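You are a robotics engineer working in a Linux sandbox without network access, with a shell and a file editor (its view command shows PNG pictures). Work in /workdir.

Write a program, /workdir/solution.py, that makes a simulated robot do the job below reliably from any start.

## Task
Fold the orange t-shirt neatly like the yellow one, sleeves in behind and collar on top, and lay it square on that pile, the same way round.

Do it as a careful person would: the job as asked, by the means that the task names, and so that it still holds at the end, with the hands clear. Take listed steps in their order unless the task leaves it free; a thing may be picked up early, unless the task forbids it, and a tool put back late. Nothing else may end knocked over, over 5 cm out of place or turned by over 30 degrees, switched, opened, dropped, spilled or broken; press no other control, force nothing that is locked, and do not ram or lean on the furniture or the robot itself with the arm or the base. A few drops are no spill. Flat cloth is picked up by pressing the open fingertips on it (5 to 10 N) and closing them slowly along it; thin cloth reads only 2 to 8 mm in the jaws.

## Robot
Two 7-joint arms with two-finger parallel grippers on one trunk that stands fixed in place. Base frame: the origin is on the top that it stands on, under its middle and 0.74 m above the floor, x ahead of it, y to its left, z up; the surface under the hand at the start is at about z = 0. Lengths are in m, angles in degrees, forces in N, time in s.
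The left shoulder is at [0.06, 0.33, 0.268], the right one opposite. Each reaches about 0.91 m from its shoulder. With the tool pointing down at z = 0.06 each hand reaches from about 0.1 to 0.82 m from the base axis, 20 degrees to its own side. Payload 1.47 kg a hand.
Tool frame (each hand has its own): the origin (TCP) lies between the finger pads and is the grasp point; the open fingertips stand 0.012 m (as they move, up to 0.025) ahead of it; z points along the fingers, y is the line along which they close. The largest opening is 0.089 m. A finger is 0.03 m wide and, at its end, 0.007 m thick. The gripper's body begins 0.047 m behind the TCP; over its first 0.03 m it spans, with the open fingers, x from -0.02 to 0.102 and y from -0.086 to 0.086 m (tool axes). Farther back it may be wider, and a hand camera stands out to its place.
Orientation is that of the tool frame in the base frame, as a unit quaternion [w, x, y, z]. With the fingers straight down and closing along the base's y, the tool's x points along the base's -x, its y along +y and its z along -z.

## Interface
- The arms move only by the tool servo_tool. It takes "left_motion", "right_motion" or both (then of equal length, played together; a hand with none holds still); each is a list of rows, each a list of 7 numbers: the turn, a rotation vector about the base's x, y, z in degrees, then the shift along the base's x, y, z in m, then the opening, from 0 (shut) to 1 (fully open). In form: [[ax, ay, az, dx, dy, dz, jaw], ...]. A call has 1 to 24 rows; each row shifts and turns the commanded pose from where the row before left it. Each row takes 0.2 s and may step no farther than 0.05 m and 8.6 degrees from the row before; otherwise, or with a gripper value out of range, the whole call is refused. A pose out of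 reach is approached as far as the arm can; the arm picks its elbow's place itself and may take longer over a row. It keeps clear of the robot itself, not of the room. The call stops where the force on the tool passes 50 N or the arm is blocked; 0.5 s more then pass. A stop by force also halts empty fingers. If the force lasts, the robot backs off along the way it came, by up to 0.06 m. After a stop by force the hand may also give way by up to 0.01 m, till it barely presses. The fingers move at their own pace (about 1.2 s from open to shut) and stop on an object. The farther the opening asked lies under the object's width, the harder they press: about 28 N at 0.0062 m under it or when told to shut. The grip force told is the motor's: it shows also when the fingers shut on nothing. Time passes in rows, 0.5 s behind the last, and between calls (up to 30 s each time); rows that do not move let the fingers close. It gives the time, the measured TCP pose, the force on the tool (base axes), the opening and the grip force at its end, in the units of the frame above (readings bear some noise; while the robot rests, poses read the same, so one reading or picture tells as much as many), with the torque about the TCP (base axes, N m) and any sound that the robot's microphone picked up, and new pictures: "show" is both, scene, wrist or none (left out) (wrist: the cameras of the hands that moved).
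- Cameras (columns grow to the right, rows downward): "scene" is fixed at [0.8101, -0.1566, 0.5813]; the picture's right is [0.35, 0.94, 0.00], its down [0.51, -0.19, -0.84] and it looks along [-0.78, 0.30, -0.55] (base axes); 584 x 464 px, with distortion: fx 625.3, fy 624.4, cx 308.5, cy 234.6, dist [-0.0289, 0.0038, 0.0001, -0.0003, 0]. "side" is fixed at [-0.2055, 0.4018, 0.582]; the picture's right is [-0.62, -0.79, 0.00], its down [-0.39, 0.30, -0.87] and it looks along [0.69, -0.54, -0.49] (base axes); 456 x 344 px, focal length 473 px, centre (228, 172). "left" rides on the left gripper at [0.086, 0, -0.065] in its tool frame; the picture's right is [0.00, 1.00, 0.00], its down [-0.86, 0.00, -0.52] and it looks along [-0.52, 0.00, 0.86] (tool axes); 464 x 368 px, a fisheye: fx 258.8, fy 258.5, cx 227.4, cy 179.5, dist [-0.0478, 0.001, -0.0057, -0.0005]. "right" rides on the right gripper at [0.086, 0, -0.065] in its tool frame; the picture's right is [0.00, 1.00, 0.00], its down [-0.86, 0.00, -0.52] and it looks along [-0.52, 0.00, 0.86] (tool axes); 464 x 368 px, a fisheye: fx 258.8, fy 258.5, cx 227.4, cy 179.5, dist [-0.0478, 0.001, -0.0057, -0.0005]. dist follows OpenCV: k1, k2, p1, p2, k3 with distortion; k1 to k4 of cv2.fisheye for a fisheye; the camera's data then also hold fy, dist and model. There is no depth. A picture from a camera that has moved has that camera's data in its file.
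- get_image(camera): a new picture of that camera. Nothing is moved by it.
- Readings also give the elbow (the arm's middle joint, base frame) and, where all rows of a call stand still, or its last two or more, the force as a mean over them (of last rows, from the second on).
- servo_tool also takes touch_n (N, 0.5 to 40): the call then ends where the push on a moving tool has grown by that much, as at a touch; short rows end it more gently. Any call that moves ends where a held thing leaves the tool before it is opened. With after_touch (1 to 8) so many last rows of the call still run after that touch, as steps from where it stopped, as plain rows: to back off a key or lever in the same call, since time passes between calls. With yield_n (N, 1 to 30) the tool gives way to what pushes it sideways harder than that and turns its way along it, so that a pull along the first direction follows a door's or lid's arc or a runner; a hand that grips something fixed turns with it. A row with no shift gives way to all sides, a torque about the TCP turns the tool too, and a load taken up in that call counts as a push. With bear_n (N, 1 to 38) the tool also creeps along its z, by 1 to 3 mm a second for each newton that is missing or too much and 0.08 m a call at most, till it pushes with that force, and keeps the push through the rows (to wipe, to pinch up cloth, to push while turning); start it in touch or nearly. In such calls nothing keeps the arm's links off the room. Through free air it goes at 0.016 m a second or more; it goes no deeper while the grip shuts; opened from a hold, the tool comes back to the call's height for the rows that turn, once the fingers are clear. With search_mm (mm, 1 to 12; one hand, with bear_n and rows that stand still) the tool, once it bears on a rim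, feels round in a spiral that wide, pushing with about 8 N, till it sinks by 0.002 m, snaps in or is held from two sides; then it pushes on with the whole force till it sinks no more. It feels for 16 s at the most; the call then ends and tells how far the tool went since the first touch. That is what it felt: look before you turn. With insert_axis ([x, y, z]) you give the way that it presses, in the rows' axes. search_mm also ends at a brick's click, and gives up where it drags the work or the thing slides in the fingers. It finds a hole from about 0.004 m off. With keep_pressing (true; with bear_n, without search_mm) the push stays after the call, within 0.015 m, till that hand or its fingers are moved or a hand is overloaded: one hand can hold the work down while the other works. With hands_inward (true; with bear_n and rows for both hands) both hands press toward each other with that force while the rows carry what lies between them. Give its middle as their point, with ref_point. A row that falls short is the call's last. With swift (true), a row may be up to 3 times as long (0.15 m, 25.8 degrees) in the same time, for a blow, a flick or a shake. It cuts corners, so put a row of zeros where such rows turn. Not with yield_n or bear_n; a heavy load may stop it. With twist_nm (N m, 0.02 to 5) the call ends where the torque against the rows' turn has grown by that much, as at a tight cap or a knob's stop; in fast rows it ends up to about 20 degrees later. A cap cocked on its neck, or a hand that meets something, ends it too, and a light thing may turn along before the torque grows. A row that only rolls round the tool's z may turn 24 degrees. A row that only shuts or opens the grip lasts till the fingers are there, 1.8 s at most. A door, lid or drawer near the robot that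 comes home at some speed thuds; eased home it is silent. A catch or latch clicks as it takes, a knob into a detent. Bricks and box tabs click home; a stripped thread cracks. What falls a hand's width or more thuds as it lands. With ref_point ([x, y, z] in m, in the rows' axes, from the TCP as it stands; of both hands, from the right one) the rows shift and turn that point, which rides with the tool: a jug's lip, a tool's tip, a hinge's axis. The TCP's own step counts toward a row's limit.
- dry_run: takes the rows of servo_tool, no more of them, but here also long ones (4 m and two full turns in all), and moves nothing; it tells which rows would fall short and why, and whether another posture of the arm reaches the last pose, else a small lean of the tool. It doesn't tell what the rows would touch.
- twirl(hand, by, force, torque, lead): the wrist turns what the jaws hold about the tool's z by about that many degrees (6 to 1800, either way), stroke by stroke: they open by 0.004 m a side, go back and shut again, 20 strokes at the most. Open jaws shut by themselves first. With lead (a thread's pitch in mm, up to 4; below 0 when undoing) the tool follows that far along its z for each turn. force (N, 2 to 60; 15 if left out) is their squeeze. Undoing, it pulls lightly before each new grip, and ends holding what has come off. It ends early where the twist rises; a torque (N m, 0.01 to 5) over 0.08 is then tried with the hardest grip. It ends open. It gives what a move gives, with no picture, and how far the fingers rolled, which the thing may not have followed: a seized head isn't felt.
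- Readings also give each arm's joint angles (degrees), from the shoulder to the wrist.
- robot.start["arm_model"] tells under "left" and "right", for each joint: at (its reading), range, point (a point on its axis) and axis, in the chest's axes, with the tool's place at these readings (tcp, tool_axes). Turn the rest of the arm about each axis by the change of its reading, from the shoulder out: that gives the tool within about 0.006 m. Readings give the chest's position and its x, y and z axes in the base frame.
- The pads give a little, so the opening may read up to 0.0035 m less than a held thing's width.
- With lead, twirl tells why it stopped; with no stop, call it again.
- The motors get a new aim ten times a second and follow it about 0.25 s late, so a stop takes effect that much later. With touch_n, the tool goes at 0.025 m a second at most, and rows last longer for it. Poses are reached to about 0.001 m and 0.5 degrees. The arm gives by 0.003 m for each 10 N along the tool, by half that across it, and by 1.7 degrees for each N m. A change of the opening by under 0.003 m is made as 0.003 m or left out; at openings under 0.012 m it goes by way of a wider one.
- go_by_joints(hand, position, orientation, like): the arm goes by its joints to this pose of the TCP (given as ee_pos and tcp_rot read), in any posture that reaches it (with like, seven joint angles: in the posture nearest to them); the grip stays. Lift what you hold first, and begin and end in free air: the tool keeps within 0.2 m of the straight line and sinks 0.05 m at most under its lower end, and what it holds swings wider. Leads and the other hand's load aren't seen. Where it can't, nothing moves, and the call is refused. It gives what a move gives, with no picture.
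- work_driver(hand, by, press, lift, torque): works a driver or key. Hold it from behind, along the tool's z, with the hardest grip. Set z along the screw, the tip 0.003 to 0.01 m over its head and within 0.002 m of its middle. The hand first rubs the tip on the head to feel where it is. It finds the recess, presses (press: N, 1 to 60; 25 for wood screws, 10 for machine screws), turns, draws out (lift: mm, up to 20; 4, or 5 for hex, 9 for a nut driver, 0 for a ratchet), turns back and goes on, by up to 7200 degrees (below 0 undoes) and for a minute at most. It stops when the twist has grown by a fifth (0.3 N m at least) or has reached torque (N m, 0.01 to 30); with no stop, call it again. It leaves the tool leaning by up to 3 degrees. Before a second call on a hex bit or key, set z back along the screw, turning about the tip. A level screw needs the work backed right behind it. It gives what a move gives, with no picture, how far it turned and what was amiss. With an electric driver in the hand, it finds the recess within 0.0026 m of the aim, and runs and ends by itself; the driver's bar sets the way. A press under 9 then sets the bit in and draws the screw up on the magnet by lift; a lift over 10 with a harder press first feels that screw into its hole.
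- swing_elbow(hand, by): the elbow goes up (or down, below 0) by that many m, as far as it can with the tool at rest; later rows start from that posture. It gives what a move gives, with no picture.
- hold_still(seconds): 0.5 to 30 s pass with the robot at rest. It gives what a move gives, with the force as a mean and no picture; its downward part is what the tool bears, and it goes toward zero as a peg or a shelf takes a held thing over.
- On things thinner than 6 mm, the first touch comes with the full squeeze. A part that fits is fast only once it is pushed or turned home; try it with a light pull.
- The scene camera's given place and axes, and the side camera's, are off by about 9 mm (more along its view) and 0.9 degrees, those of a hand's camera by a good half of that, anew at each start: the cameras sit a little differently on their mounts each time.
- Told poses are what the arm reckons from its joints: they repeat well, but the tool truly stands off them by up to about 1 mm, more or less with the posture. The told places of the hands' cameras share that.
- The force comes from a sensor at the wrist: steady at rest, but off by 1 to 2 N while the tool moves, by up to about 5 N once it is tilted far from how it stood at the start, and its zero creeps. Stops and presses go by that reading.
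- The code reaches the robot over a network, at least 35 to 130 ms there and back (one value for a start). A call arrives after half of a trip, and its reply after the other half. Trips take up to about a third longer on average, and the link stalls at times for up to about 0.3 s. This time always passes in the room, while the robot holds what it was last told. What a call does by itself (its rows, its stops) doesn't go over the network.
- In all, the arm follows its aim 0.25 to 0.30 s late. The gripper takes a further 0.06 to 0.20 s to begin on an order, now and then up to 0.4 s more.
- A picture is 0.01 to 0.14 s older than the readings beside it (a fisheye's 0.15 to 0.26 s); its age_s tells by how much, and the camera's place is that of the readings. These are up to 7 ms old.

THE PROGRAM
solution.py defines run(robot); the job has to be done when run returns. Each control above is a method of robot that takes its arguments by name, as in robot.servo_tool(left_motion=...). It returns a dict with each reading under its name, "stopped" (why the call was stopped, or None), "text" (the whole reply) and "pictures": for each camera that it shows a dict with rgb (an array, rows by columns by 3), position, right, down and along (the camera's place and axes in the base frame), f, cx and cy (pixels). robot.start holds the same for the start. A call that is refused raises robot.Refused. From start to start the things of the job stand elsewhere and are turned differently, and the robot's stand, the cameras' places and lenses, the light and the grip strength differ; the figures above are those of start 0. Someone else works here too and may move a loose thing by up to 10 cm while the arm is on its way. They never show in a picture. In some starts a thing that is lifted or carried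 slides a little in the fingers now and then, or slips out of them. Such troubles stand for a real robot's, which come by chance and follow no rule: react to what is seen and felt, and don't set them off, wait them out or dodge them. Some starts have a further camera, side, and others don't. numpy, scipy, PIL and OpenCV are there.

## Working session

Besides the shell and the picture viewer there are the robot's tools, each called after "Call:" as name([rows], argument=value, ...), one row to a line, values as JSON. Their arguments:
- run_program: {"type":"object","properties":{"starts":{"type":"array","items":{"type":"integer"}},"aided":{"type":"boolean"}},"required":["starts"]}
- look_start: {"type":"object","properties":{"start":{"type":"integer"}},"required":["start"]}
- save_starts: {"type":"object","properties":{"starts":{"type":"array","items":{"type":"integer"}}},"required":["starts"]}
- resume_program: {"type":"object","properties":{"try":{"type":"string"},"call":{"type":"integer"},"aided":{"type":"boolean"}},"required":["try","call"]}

Start 0 reads:
time_s: 0.0
left_ee_pos: [0.3392, 0.1952, 0.3601]
left_tcp_rot: [0.0, 0.0, 1.0, 0.001]
left_contact_force: [0.0, 0.0, 0.0]
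left_wrist_torque: [0.0, 0.0, 0.0]
left_grip_width: 0.0889
left_gripper_force: 0.1
left_joint angles: [61.0, -36.4, -23.8, 124.1, -13.9, 89.8, -138.6]
left_elbow: [0.0129, 0.4578, 0.532]
right_ee_pos: [0.4369, -0.1527, 0.2652]
right_tcp_rot: [0.0, 0.0, 1.0, 0.001]
right_contact_force: [0.0, 0.0, 0.0]
right_wrist_torque: [0.0, 0.0, 0.0]
right_grip_width: 0.0889
right_gripper_force: 0.0
right_joint angles: [83.3, -19.6, -51.7, 122.5, -16.2, 70.7, -141.2]
right_elbow: [0.093, -0.4019, 0.5552]
chest position: [0.0, -0.0001, 0.2681]
chest axes: [[1.0, 0.0004, 0.0], [-0.0004, 1.0, 0.0], [0.0, 0.0, 1.0]]
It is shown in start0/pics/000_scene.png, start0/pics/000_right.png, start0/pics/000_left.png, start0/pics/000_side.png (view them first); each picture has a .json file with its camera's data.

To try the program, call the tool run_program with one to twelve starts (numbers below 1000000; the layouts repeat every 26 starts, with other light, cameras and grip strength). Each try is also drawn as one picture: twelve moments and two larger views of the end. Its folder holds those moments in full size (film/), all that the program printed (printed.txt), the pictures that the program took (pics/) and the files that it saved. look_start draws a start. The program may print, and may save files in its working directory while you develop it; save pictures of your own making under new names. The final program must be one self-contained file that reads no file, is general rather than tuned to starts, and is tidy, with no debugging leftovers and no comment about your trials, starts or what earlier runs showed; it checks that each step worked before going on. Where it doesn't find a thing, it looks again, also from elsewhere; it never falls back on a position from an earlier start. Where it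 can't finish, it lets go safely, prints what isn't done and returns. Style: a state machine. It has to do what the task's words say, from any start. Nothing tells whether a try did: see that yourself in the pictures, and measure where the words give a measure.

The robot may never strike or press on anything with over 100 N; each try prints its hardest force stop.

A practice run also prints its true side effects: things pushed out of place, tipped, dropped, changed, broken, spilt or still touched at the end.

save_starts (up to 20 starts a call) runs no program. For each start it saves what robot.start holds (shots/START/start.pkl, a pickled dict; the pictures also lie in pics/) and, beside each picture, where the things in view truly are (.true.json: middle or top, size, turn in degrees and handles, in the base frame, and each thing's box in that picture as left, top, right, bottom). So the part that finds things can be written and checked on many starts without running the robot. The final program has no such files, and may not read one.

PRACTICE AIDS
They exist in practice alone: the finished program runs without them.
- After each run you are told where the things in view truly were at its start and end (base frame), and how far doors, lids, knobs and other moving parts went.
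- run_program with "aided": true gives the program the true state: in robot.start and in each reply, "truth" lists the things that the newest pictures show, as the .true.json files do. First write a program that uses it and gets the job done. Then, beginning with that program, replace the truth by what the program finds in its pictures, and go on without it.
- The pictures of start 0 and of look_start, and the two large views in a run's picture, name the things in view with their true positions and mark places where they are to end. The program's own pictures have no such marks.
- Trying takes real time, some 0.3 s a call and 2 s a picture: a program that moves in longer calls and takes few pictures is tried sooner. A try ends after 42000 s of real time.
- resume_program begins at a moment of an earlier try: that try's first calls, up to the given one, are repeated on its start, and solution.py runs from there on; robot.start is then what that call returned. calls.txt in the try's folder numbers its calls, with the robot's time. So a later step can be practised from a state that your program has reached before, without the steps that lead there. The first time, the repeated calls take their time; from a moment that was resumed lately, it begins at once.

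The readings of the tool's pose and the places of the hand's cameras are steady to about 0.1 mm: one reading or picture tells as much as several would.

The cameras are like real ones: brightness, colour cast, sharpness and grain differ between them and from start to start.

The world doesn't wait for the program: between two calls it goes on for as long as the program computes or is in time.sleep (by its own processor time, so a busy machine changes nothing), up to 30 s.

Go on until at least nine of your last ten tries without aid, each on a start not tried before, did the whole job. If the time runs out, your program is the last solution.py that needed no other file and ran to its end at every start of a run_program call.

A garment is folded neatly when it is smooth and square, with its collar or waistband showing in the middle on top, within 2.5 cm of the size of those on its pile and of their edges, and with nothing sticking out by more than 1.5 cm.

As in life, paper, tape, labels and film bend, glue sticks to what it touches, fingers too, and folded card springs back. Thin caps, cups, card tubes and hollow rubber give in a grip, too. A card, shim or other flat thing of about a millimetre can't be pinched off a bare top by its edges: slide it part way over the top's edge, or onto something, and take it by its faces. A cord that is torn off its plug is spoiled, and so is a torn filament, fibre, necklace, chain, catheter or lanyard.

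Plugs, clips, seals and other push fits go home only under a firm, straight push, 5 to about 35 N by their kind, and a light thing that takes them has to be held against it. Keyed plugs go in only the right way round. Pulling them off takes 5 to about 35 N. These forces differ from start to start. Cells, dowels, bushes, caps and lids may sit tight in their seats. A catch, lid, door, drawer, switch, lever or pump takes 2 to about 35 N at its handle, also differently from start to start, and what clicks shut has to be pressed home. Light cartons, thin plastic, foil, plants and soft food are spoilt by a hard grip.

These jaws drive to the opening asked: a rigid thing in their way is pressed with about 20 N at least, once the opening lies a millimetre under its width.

```bash
cd /workdir; ls -laR . | head -50; cat start0/pics/*.json; nproc; free -g; python3 -c "import cv2, scipy, numpy; print(cv2.__version__, scipy.__version__, numpy.__version__)"
```

```text
.:
total 16
drwxr-xr-x  4 agent agent 4096 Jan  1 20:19 .
drwxr-xr-x 22 root  root  4096 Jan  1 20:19 ..
drwxr-xr-x  2 agent agent 4096 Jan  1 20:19 pics
drwxr-xr-x  3 agent agent 4096 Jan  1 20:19 start0

./pics:
total 8
drwxr-xr-x 2 agent agent 4096 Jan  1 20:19 .
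drwxr-xr-x 4 agent agent 4096 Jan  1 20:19 ..

./start0:
total 12
drwxr-xr-x 3 agent agent 4096 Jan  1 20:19 .
drwxr-xr-x 4 agent agent 4096 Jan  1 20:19 ..
drwxr-xr-x 2 agent agent 4096 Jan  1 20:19 pics

./start0/pics:
total 1060
drwxr-xr-x 2 agent agent   4096 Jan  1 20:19 .
drwxr-xr-x 3 agent agent   4096 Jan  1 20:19 ..
-rw-r--r-- 1 agent agent    271 Jan  1  1970 000_left.json
-rw-r--r-- 1 agent agent 242524 Jan  1  1970 000_left.png
-rw-r--r-- 1 agent agent    273 Jan  1  1970 000_right.json
-rw-r--r-- 1 agent agent 237229 Jan  1  1970 000_right.png
-rw-r--r-- 1 agent agent    277 Jan  1  1970 000_scene.json
-rw-r--r-- 1 agent agent 327009 Jan  1  1970 000_scene.png
-rw-r--r-- 1 agent agent    198 Jan  1  1970 000_side.json
-rw-r--r-- 1 agent agent 246877 Jan  1  1970 000_side.png
{"position": [0.252, 0.1952, 0.4252], "right": [0.0011, 1.0, 0.0015], "down": [0.8552, -0.0018, 0.5183], "along": [0.5183, 0.0008, -0.8552], "f": 258.8, "cx": 227.4, "cy": 179.5, "fy": 258.5, "dist": [-0.0478, 0.001, -0.0057, -0.0005], "model": "fisheye", "age_s": 0.191}{"position": [0.3503, -0.1538, 0.3297], "right": [0.0006, 1.0, 0.0019], "down": [0.8556, -0.0014, 0.5177], "along": [0.5177, 0.0013, -0.8556], "f": 258.8, "cx": 227.4, "cy": 179.5, "fy": 258.5, "dist": [-0.0478, 0.001, -0.0057, -0.0005], "model": "fisheye", "age_s": 0.195}{"position": [0.8101, -0.1566, 0.5813], "right": [0.3537, 0.9354, 0.0], "down": [0.5108, -0.1932, -0.8377], "along": [-0.7836, 0.2963, -0.5461], "f": 625.3, "cx": 308.5, "cy": 234.6, "fy": 624.4, "dist": [-0.0289, 0.0038, 0.0001, -0.0003, 0], "model": "radial", "age_s": 0.089}{"position": [-0.2055, 0.4018, 0.582], "right": [-0.6165, -0.7873, 0.0], "down": [-0.3854, 0.3018, -0.872], "along": [0.6866, -0.5376, -0.4894], "f": 472.6, "cx": 228.0, "cy": 172.0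, "age_s": 0.031}2
               total        used        free      shared  buff/cache   available
Mem:               3           0           3           0           0           3
Swap:              0           0           0
4.12.0 1.16.1 2.3.5
```

View /workdir/start0/pics/000_scene.png

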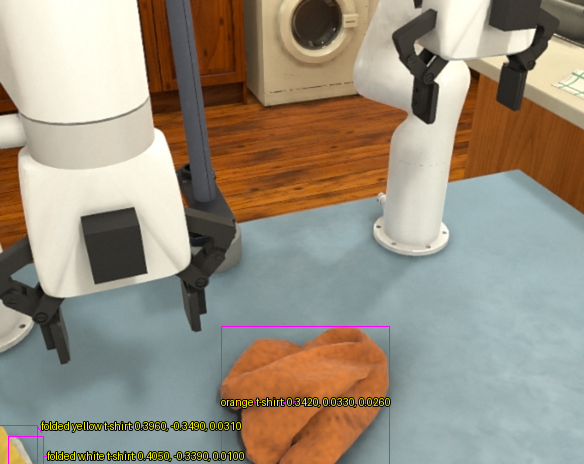

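View /workdir/start0/pics/000_right.png

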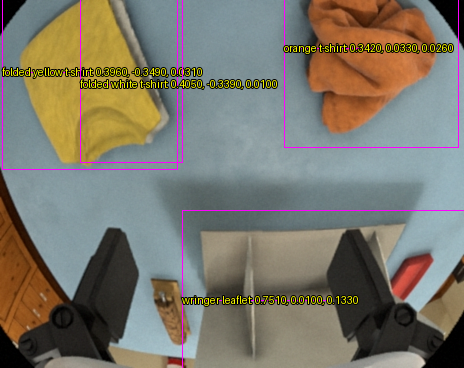

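View /workdir/start0/pics/000_left.png

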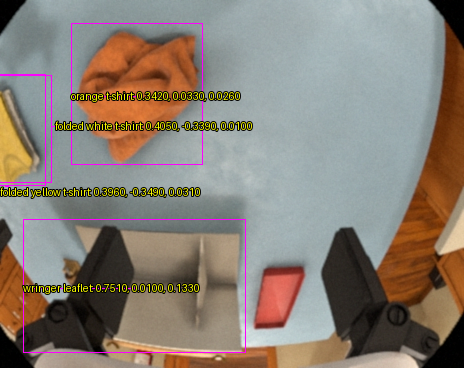

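View /workdir/start0/pics/000_side.png

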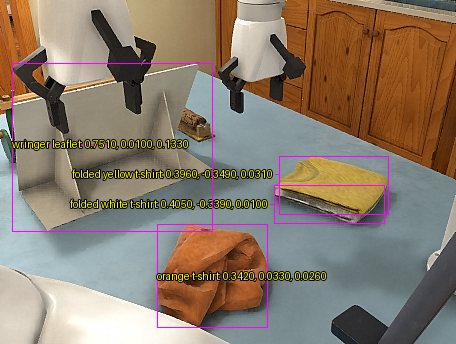

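Call:
save_starts(starts=[0,1,2,3,4,5,6,7,8,9,10,11,12,13,14,15,16,17,18,19])

```text
shots/0: start.pkl, pics/000_scene.true.json, pics/000_right.true.json, pics/000_left.true.json, pics/000_side.true.json
shots/1: start.pkl, pics/000_scene.true.json, pics/000_right.true.json, pics/000_left.true.json, pics/000_side.true.json
shots/2: start.pkl, pics/000_scene.true.json, pics/000_right.true.json, pics/000_left.true.json, pics/000_side.true.json
shots/3: start.pkl, pics/000_scene.true.json, pics/000_right.true.json, pics/000_left.true.json, pics/000_side.true.json
shots/4: start.pkl, pics/000_scene.true.json, pics/000_right.true.json, pics/000_left.true.json, pics/000_side.true.json
shots/5: start.pkl, pics/000_scene.true.json, pics/000_right.true.json, pics/000_left.true.json, pics/000_side.true.json
shots/6: start.pkl, pics/000_scene.true.json, pics/000_right.true.json, pics/000_left.true.json, pics/000_side.true.json
shots/7: start.pkl, pics/000_scene.true.json, pics/000_right.true.json, pics/000_left.true.json, pics/000_side.true.json
shots/8: start.pkl, pics/000_scene.true.json, pics/000_right.true.json, pics/000_left.true.json, pics/000_side.true.json
shots/9: start.pkl, pics/000_scene.true.json, pics/000_right.true.json, pics/000_left.true.json, pics/000_side.true.json
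shots/10: start.pkl, pics/000_scene.true.json, pics/000_right.true.json, pics/000_left.true.json, pics/000_side.true.json
shots/11: start.pkl, pics/000_scene.true.json, pics/000_right.true.json, pics/000_left.true.json, pics/000_side.true.json
shots/12: start.pkl, pics/000_scene.true.json, pics/000_right.true.json, pics/000_left.true.json, pics/000_side.true.json
shots/13: start.pkl, pics/000_scene.true.json, pics/000_right.true.json, pics/000_left.true.json, pics/000_side.true.json
shots/14: start.pkl, pics/000_scene.true.json, pics/000_right.true.json, pics/000_left.true.json, pics/000_side.true.json
shots/15: start.pkl, pics/000_scene.true.json, pics/000_right.true.json, pics/000_left.true.json, pics/000_side.true.json
shots/16: start.pkl, pics/000_scene.true.json, pics/000_right.true.json, pics/000_left.true.json, pics/000_side.true.json
shots/17: start.pkl, pics/000_scene.true.json, pics/000_right.true.json, pics/000_left.true.json, pics/000_side.true.json
shots/18: start.pkl, pics/000_scene.true.json, pics/000_right.true.json, pics/000_left.true.json, pics/000_side.true.json
shots/19: start.pkl, pics/000_scene.true.json, pics/000_right.true.json, pics/000_left.true.json, pics/000_side.true.json
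```

Call:
save_starts(starts=[20,21,22,23,24,25,26,27])

```text
shots/20: start.pkl, pics/000_scene.true.json, pics/000_right.true.json, pics/000_left.true.json, pics/000_side.true.json
shots/21: start.pkl, pics/000_scene.true.json, pics/000_right.true.json, pics/000_left.true.json, pics/000_side.true.json
shots/22: start.pkl, pics/000_scene.true.json, pics/000_right.true.json, pics/000_left.true.json, pics/000_side.true.json
shots/23: start.pkl, pics/000_scene.true.json, pics/000_right.true.json, pics/000_left.true.json, pics/000_side.true.json
shots/24: start.pkl, pics/000_scene.true.json, pics/000_right.true.json, pics/000_left.true.json, pics/000_side.true.json
shots/25: start.pkl, pics/000_scene.true.json, pics/000_right.true.json, pics/000_left.true.json, pics/000_side.true.json
shots/26: start.pkl, pics/000_scene.true.json, pics/000_right.true.json, pics/000_left.true.json, pics/000_side.true.json
start 27: the simulator could not run this start; take another
```

```bash
cd /workdir; ls shots/0 shots/0/pics; cat shots/0/pics/*.true.json; echo; python3 -c "
import pickle
s=pickle.load(open('shots/0/start.pkl','rb'))
for k,v in s.items():
    if k=='pictures':
        for c,p in v.items(): print(c,{a:(b if a!='rgb' else b.shape) for a,b in p.items()})
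    else: print(k,':',v)
"; pip list 2>/dev/null; which gcc g++ cc clang
```

```text
shots/0:
pics
start.pkl

shots/0/pics:
000_left.json
000_left.png
000_left.true.json
000_right.json
000_right.png
000_right.true.json
000_scene.json
000_scene.png
000_scene.true.json
000_side.json
000_side.png
000_side.true.json
{"time_s": 0.0, "things": [{"name": "orange t-shirt", "centre": [0.342, 0.033, 0.026], "corners": [[0.226, 0.018, 0.005], [0.319, -0.065, 0.031], [0.47, -0.008, 0.007], [0.327, 0.146, 0.008]], "top_z": 0.073, "own_corners": [[0.361, 0.034, 0.001], [0.306, 0.072, 0.001], [0.271, 0.095, 0.005], [0.433, -0.006, 0.001]], "lies_open": 0.24, "neck": [0.293, 0.137, 0.001], "box": [71, 23, 202, 164]}, {"name": "folded yellow t-shirt", "centre": [0.396, -0.349, 0.031], "size": [0.189, 0.229, 0.021], "yaw": -71.0, "tilt": 0, "foot_top_z": [0.021, 0.042], "box": [-29, 74, 45, 185]}, {"name": "folded white t-shirt", "centre": [0.405, -0.339, 0.01], "size": [0.189, 0.229, 0.021], "yaw": -74.0, "tilt": 0, "foot_top_z": [-0.002, 0.022], "box": [-7, 75, 51, 182]}, {"name": "wringer leaflet", "centre": [0.751, 0.01, 0.133], "size": [0.42, 0.193, 0.265], "yaw": 90.0, "tilt": 0, "foot_top_z": [0.0, 0.265], "box": [23, 219, 245, 352]}]}{"time_s": 0.0, "things": [{"name": "orange t-shirt", "centre": [0.342, 0.033, 0.026], "corners": [[0.226, 0.018, 0.005], [0.319, -0.065, 0.031], [0.47, -0.008, 0.007], [0.327, 0.146, 0.008]], "top_z": 0.073, "own_corners": [[0.361, 0.034, 0.001], [0.306, 0.072, 0.001], [0.271, 0.095, 0.005], [0.433, -0.006, 0.001]], "lies_open": 0.24, "neck": [0.293, 0.137, 0.001], "box": [284, -45, 458, 147]}, {"name": "folded yellow t-shirt", "centre": [0.396, -0.349, 0.031], "size": [0.189, 0.229, 0.021], "yaw": -71.0, "tilt": 0, "foot_top_z": [0.021, 0.042], "box":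 [2, -24, 177, 169]}, {"name": "folded white t-shirt", "centre": [0.405, -0.339, 0.01], "size": [0.189, 0.229, 0.021], "yaw": -74.0, "tilt": 0, "foot_top_z": [-0.002, 0.022], "box": [80, -17, 182, 162]}, {"name": "wringer leaflet", "centre": [0.751, 0.01, 0.133], "size": [0.42, 0.193, 0.265], "yaw": 90.0, "tilt": 0, "foot_top_z": [0.0, 0.265], "box": [182, 210, 475, 391]}]}{"time_s": 0.0, "things": [{"name": "orange t-shirt", "centre": [0.342, 0.033, 0.026], "corners": [[0.226, 0.018, 0.005], [0.319, -0.065, 0.031], [0.47, -0.008, 0.007], [0.327, 0.146, 0.008]], "top_z": 0.073, "own_corners": [[0.361, 0.034, 0.001], [0.306, 0.072, 0.001], [0.271, 0.095, 0.005], [0.433, -0.006, 0.001]], "lies_open": 0.24, "neck": [0.293, 0.137, 0.001], "box": [221, 326, 389, 481]}, {"name": "folded yellow t-shirt", "centre": [0.396, -0.349, 0.031], "size": [0.189, 0.229, 0.021], "yaw": -71.0, "tilt": 0, "foot_top_z": [0.021, 0.042], "box": [-2, 425, 37, 480]}, {"name": "folded white t-shirt", "centre": [0.405, -0.339, 0.01], "size": [0.189, 0.229, 0.021], "yaw": -74.0, "tilt": 0, "foot_top_z": [-0.002, 0.022], "box": [8, 436, 43, 480]}, {"name": "wringer leaflet", "centre": [0.751, 0.01, 0.133], "size": [0.42, 0.193, 0.265], "yaw": 90.0, "tilt": 0, "foot_top_z": [0.0, 0.265]}]}{"time_s": 0.0, "things": [{"name": "orange t-shirt", "centre": [0.342, 0.033, 0.026], "corners": [[0.226, 0.018, 0.005], [0.319, -0.065, 0.031], [0.47, -0.008, 0.007], [0.327, 0.146, 0.008]], "top_z": 0.073, "own_corners": [[0.361, 0.034, 0.001], [0.306, 0.072, 0.001], [0.271, 0.095, 0.005], [0.433, -0.006, 0.001]], "lies_open": 0.24, "neck": [0.293, 0.137, 0.001], "box": [157, 224, 267, 327]}, {"name": "folded yellow t-shirt", "centre": [0.396, -0.349, 0.031], "size": [0.189, 0.229, 0.021], "yaw": -71.0, "tilt": 0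, "foot_top_z": [0.021, 0.042], "box": [279, 156, 388, 214]}, {"name": "folded white t-shirt", "centre": [0.405, -0.339, 0.01], "size": [0.189, 0.229, 0.021], "yaw": -74.0, "tilt": 0, "foot_top_z": [-0.002, 0.022], "box": [274, 185, 384, 223]}, {"name": "wringer leaflet", "centre": [0.751, 0.01, 0.133], "size": [0.42, 0.193, 0.265], "yaw": 90.0, "tilt": 0, "foot_top_z": [0.0, 0.265], "box": [12, 63, 212, 231]}]}
stopped : None
text : time_s: 0.0
left_ee_pos: [0.3392, 0.1952, 0.3601]
left_tcp_rot: [0.0, 0.0, 1.0, 0.001]
left_contact_force: [0.0, 0.0, 0.0]
left_wrist_torque: [0.0, 0.0, 0.0]
left_grip_width: 0.0889
left_gripper_force: 0.1
left_joint angles: [61.0, -36.4, -23.8, 124.1, -13.9, 89.8, -138.6]
left_elbow: [0.0129, 0.4578, 0.532]
right_ee_pos: [0.4369, -0.1527, 0.2652]
right_tcp_rot: [0.0, 0.0, 1.0, 0.001]
right_contact_force: [0.0, 0.0, 0.0]
right_wrist_torque: [0.0, 0.0, 0.0]
right_grip_width: 0.0889
right_gripper_force: 0.0
right_joint angles: [83.3, -19.6, -51.7, 122.5, -16.2, 70.7, -141.2]
right_elbow: [0.093, -0.4019, 0.5552]
chest position: [0.0, -0.0001, 0.2681]
chest axes: [[1.0, 0.0004, 0.0], [-0.0004, 1.0, 0.0], [0.0, 0.0, 1.0]]
time_s : 0.0
left_ee_pos : [0.3392, 0.1952, 0.3601]
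left_tcp_rot : [0.0, 0.0, 1.0, 0.001]
left_contact_force : [0.0, 0.0, 0.0]
left_wrist_torque : [0.0, 0.0, 0.0]
left_grip_width : 0.0889
left_gripper_force : 0.1
left_joint angles : [61.0, -36.4, -23.8, 124.1, -13.9, 89.8, -138.6]
left_elbow : [0.0129, 0.4578, 0.532]
right_ee_pos : [0.4369, -0.1527, 0.2652]
right_tcp_rot : [0.0, 0.0, 1.0, 0.001]
right_contact_force : [0.0, 0.0, 0.0]
right_wrist_torque : [0.0, 0.0, 0.0]
right_grip_width : 0.0889
right_gripper_force : 0.0
right_joint angles : [83.3, -19.6, -51.7, 122.5, -16.2, 70.7, -141.2]
right_elbow : [0.093, -0.4019, 0.5552]
chest position : [0.0, -0.0001, 0.2681]
chest axes : [[1.0, 0.0004, 0.0], [-0.0004, 1.0, 0.0], [0.0, 0.0, 1.0]]
scene {'position': array([ 0.8101, -0.1566,  0.5813]), 'right': array([0.3537, 0.9354, 0.    ]), 'down': array([ 0.5108, -0.1932, -0.8377]), 'along': array([-0.7836,  0.2963, -0.5461]), 'f': 625.3, 'cx': 308.5, 'cy': 234.6, 'fy': 624.4, 'dist': array([-0.0289,  0.0038,  0.0001, -0.0003,  0.    ]), 'model': 'radial', 'age_s': 0.089, 'rgb': (464, 584, 3)}
right {'position': array([ 0.3503, -0.1538,  0.3297]), 'right': array([6.0e-04, 1.0e+00, 1.9e-03]), 'down': array([ 0.8556, -0.0014,  0.5177]), 'along': array([ 0.5177,  0.0013, -0.8556]), 'f': 258.8, 'cx': 227.4, 'cy': 179.5, 'fy': 258.5, 'dist': array([-0.0478,  0.001 , -0.0057, -0.0005]), 'model': 'fisheye', 'age_s': 0.195, 'rgb': (368, 464, 3)}
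left {'position': array([0.252 , 0.1952, 0.4252]), 'right': array([0.0011, 1.    , 0.0015]), 'down': array([ 0.8552, -0.0018,  0.5183]), 'along': array([ 5.183e-01,  8.000e-04, -8.552e-01]), 'f': 258.8, 'cx': 227.4, 'cy': 179.5, 'fy': 258.5, 'dist': array([-0.0478,  0.001 , -0.0057, -0.0005]), 'model': 'fisheye', 'age_s': 0.191, 'rgb': (368, 464, 3)}
side {'position': array([-0.2055,  0.4018,  0.582 ]), 'right': array([-0.6165, -0.7873,  0.    ]), 'down': array([-0.3854,  0.3018, -0.872 ]), 'along': array([ 0.6866, -0.5376, -0.4894]), 'f': 472.6, 'cx': 228.0, 'cy': 172.0, 'age_s': 0.031, 'rgb': (344, 456, 3)}
arm_model : {'left': {'at': [60.98, -36.37, -23.79, 124.14, -13.91, 89.84, -138.58], 'range': [[-175.0, 175.0], [-116.0, 118.0], [-175.0, 175.0], [-3.0, 181.0], [-175.0, 175.0], [-95.0, 178.0], [-175.0, 175.0]], 'point': [[0.06, 0.33, 0.0], [0.06, 0.33, 0.0], [-0.0243, 0.4819, 0.236], [0.013, 0.4584, 0.2644], [0.2821, 0.2453, 0.3387], [0.2821, 0.2453, 0.3387], [0.3391, 0.1951, 0.2417]], 'axis': [[0.0, 0.0, -1.0], [0.8744, 0.4851, 0.0], [0.2877, -0.5186, -0.8052], [0.6425, 0.728, -0.2392], [-0.7493, 0.6623, 0.0028], [0.6623, 0.7493, 0.0012], [-0.0008, -0.0009, 1.0]], 'slides': [False, False, False, False, False, False, False], 'tcp': [0.3392, 0.1952, 0.0919], 'tool_axes': [[-1.0, 0.001, -0.0008], [0.001, 1.0, 0.0009], [0.0008, 0.0009, -1.0]]}, 'right': {'at': [83.33, -19.64, -51.65, 122.49, -16.17, 70.69, -141.15], 'range': [[-175.0, 175.0], [-116.0, 118.0], [-175.0, 175.0], [-3.0, 181.0], [-175.0, 175.0], [-95.0, 178.0], [-175.0, 175.0]], 'point': [[0.06, -0.33, 0.0], [0.06, -0.33, 0.0], [0.0486, -0.4278, 0.276], [0.093, -0.4021, 0.2869], [0.3776, -0.2008, 0.2441], [0.3776, -0.2008, 0.2441], [0.4368, -0.1531, 0.1472]], 'axis': [[0.0, 0.0, 1.0], [-0.9932, 0.1162, 0.0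], [-0.039, -0.3338, 0.9419], [-0.5304, 0.8058, 0.2635], [0.7353, 0.5919, -0.3301], [-0.6269, 0.7791, 0.0007], [0.0001, 0.001, -1.0]], 'slides': [False, False, False, False, False, False, False], 'tcp': [0.4368, -0.1529, -0.0026], 'tool_axes': [[-1.0, 0.0004, -0.0001], [0.0004, 1.0, 0.001], [0.0001, 0.001, -1.0]]}}which: no gcc in (/usr/local/sbin:/usr/local/bin:/usr/sbin:/usr/bin:/sbin:/bin)
which: no g++ in (/usr/local/sbin:/usr/local/bin:/usr/sbin:/usr/bin:/sbin:/bin)
which: no cc in (/usr/local/sbin:/usr/local/bin:/usr/sbin:/usr/bin:/sbin:/bin)
which: no clang in (/usr/local/sbin:/usr/local/bin:/usr/sbin:/usr/bin:/sbin:/bin)
```

```bash
cd /workdir; mkdir -p tools view; cat > tools/sheet.py <<'E'
import sys, cv2, numpy as np
def sheet(imgs, cols, w=None, labels=None):
    if w is None: w=imgs[0].shape[1]
    out=[]
    h=max(int(round(i.shape[0]*w/i.shape[1])) for i in imgs)
    for k,i in enumerate(imgs):
        if i.ndim==2: i=cv2.cvtColor(i,cv2.COLOR_GRAY2BGR)
        r=cv2.resize(i,(w,int(round(i.shape[0]*w/i.shape[1]))),interpolation=cv2.INTER_AREA)
        c=np.zeros((h,w,3),np.uint8); c[:r.shape[0]]=r
        if labels: 
            cv2.putText(c,str(labels[k]),(3,14),0,0.5,(0,0,0),3); cv2.putText(c,str(labels[k]),(3,14),0,0.5,(255,255,255),1)
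        out.append(c)
    while len(out)%cols: out.append(np.zeros_like(out[0]))
    return np.vstack([np.hstack(out[i:i+cols]) for i in range(0,len(out),cols)])
if __name__=='__main__':
    out,cols,w=sys.argv[1],int(sys.argv[2]),int(sys.argv[3])
    fs=sys.argv[4:]
    cv2.imwrite(out,sheet([cv2.imread(f) for f in fs],cols,w,[f.replace('/pics/','/').replace('.png','')[-22:] for f in fs]))
E
python3 tools/sheet.py view/a.png 6 320 $(for i in $(seq 0 11); do echo shots/$i/pics/000_left.png shots/$i/pics/000_right.png; done)
python3 tools/sheet.py view/b.png 6 320 $(for i in $(seq 12 26); do echo shots/$i/pics/000_left.png shots/$i/pics/000_right.png; done)
python3 tools/sheet.py view/c.png 6 320 $(for i in $(seq 0 26); do echo shots/$i/pics/000_scene.png ; done)
ls shots/*/pics/*side.png | wc -l
```

```text
27
```

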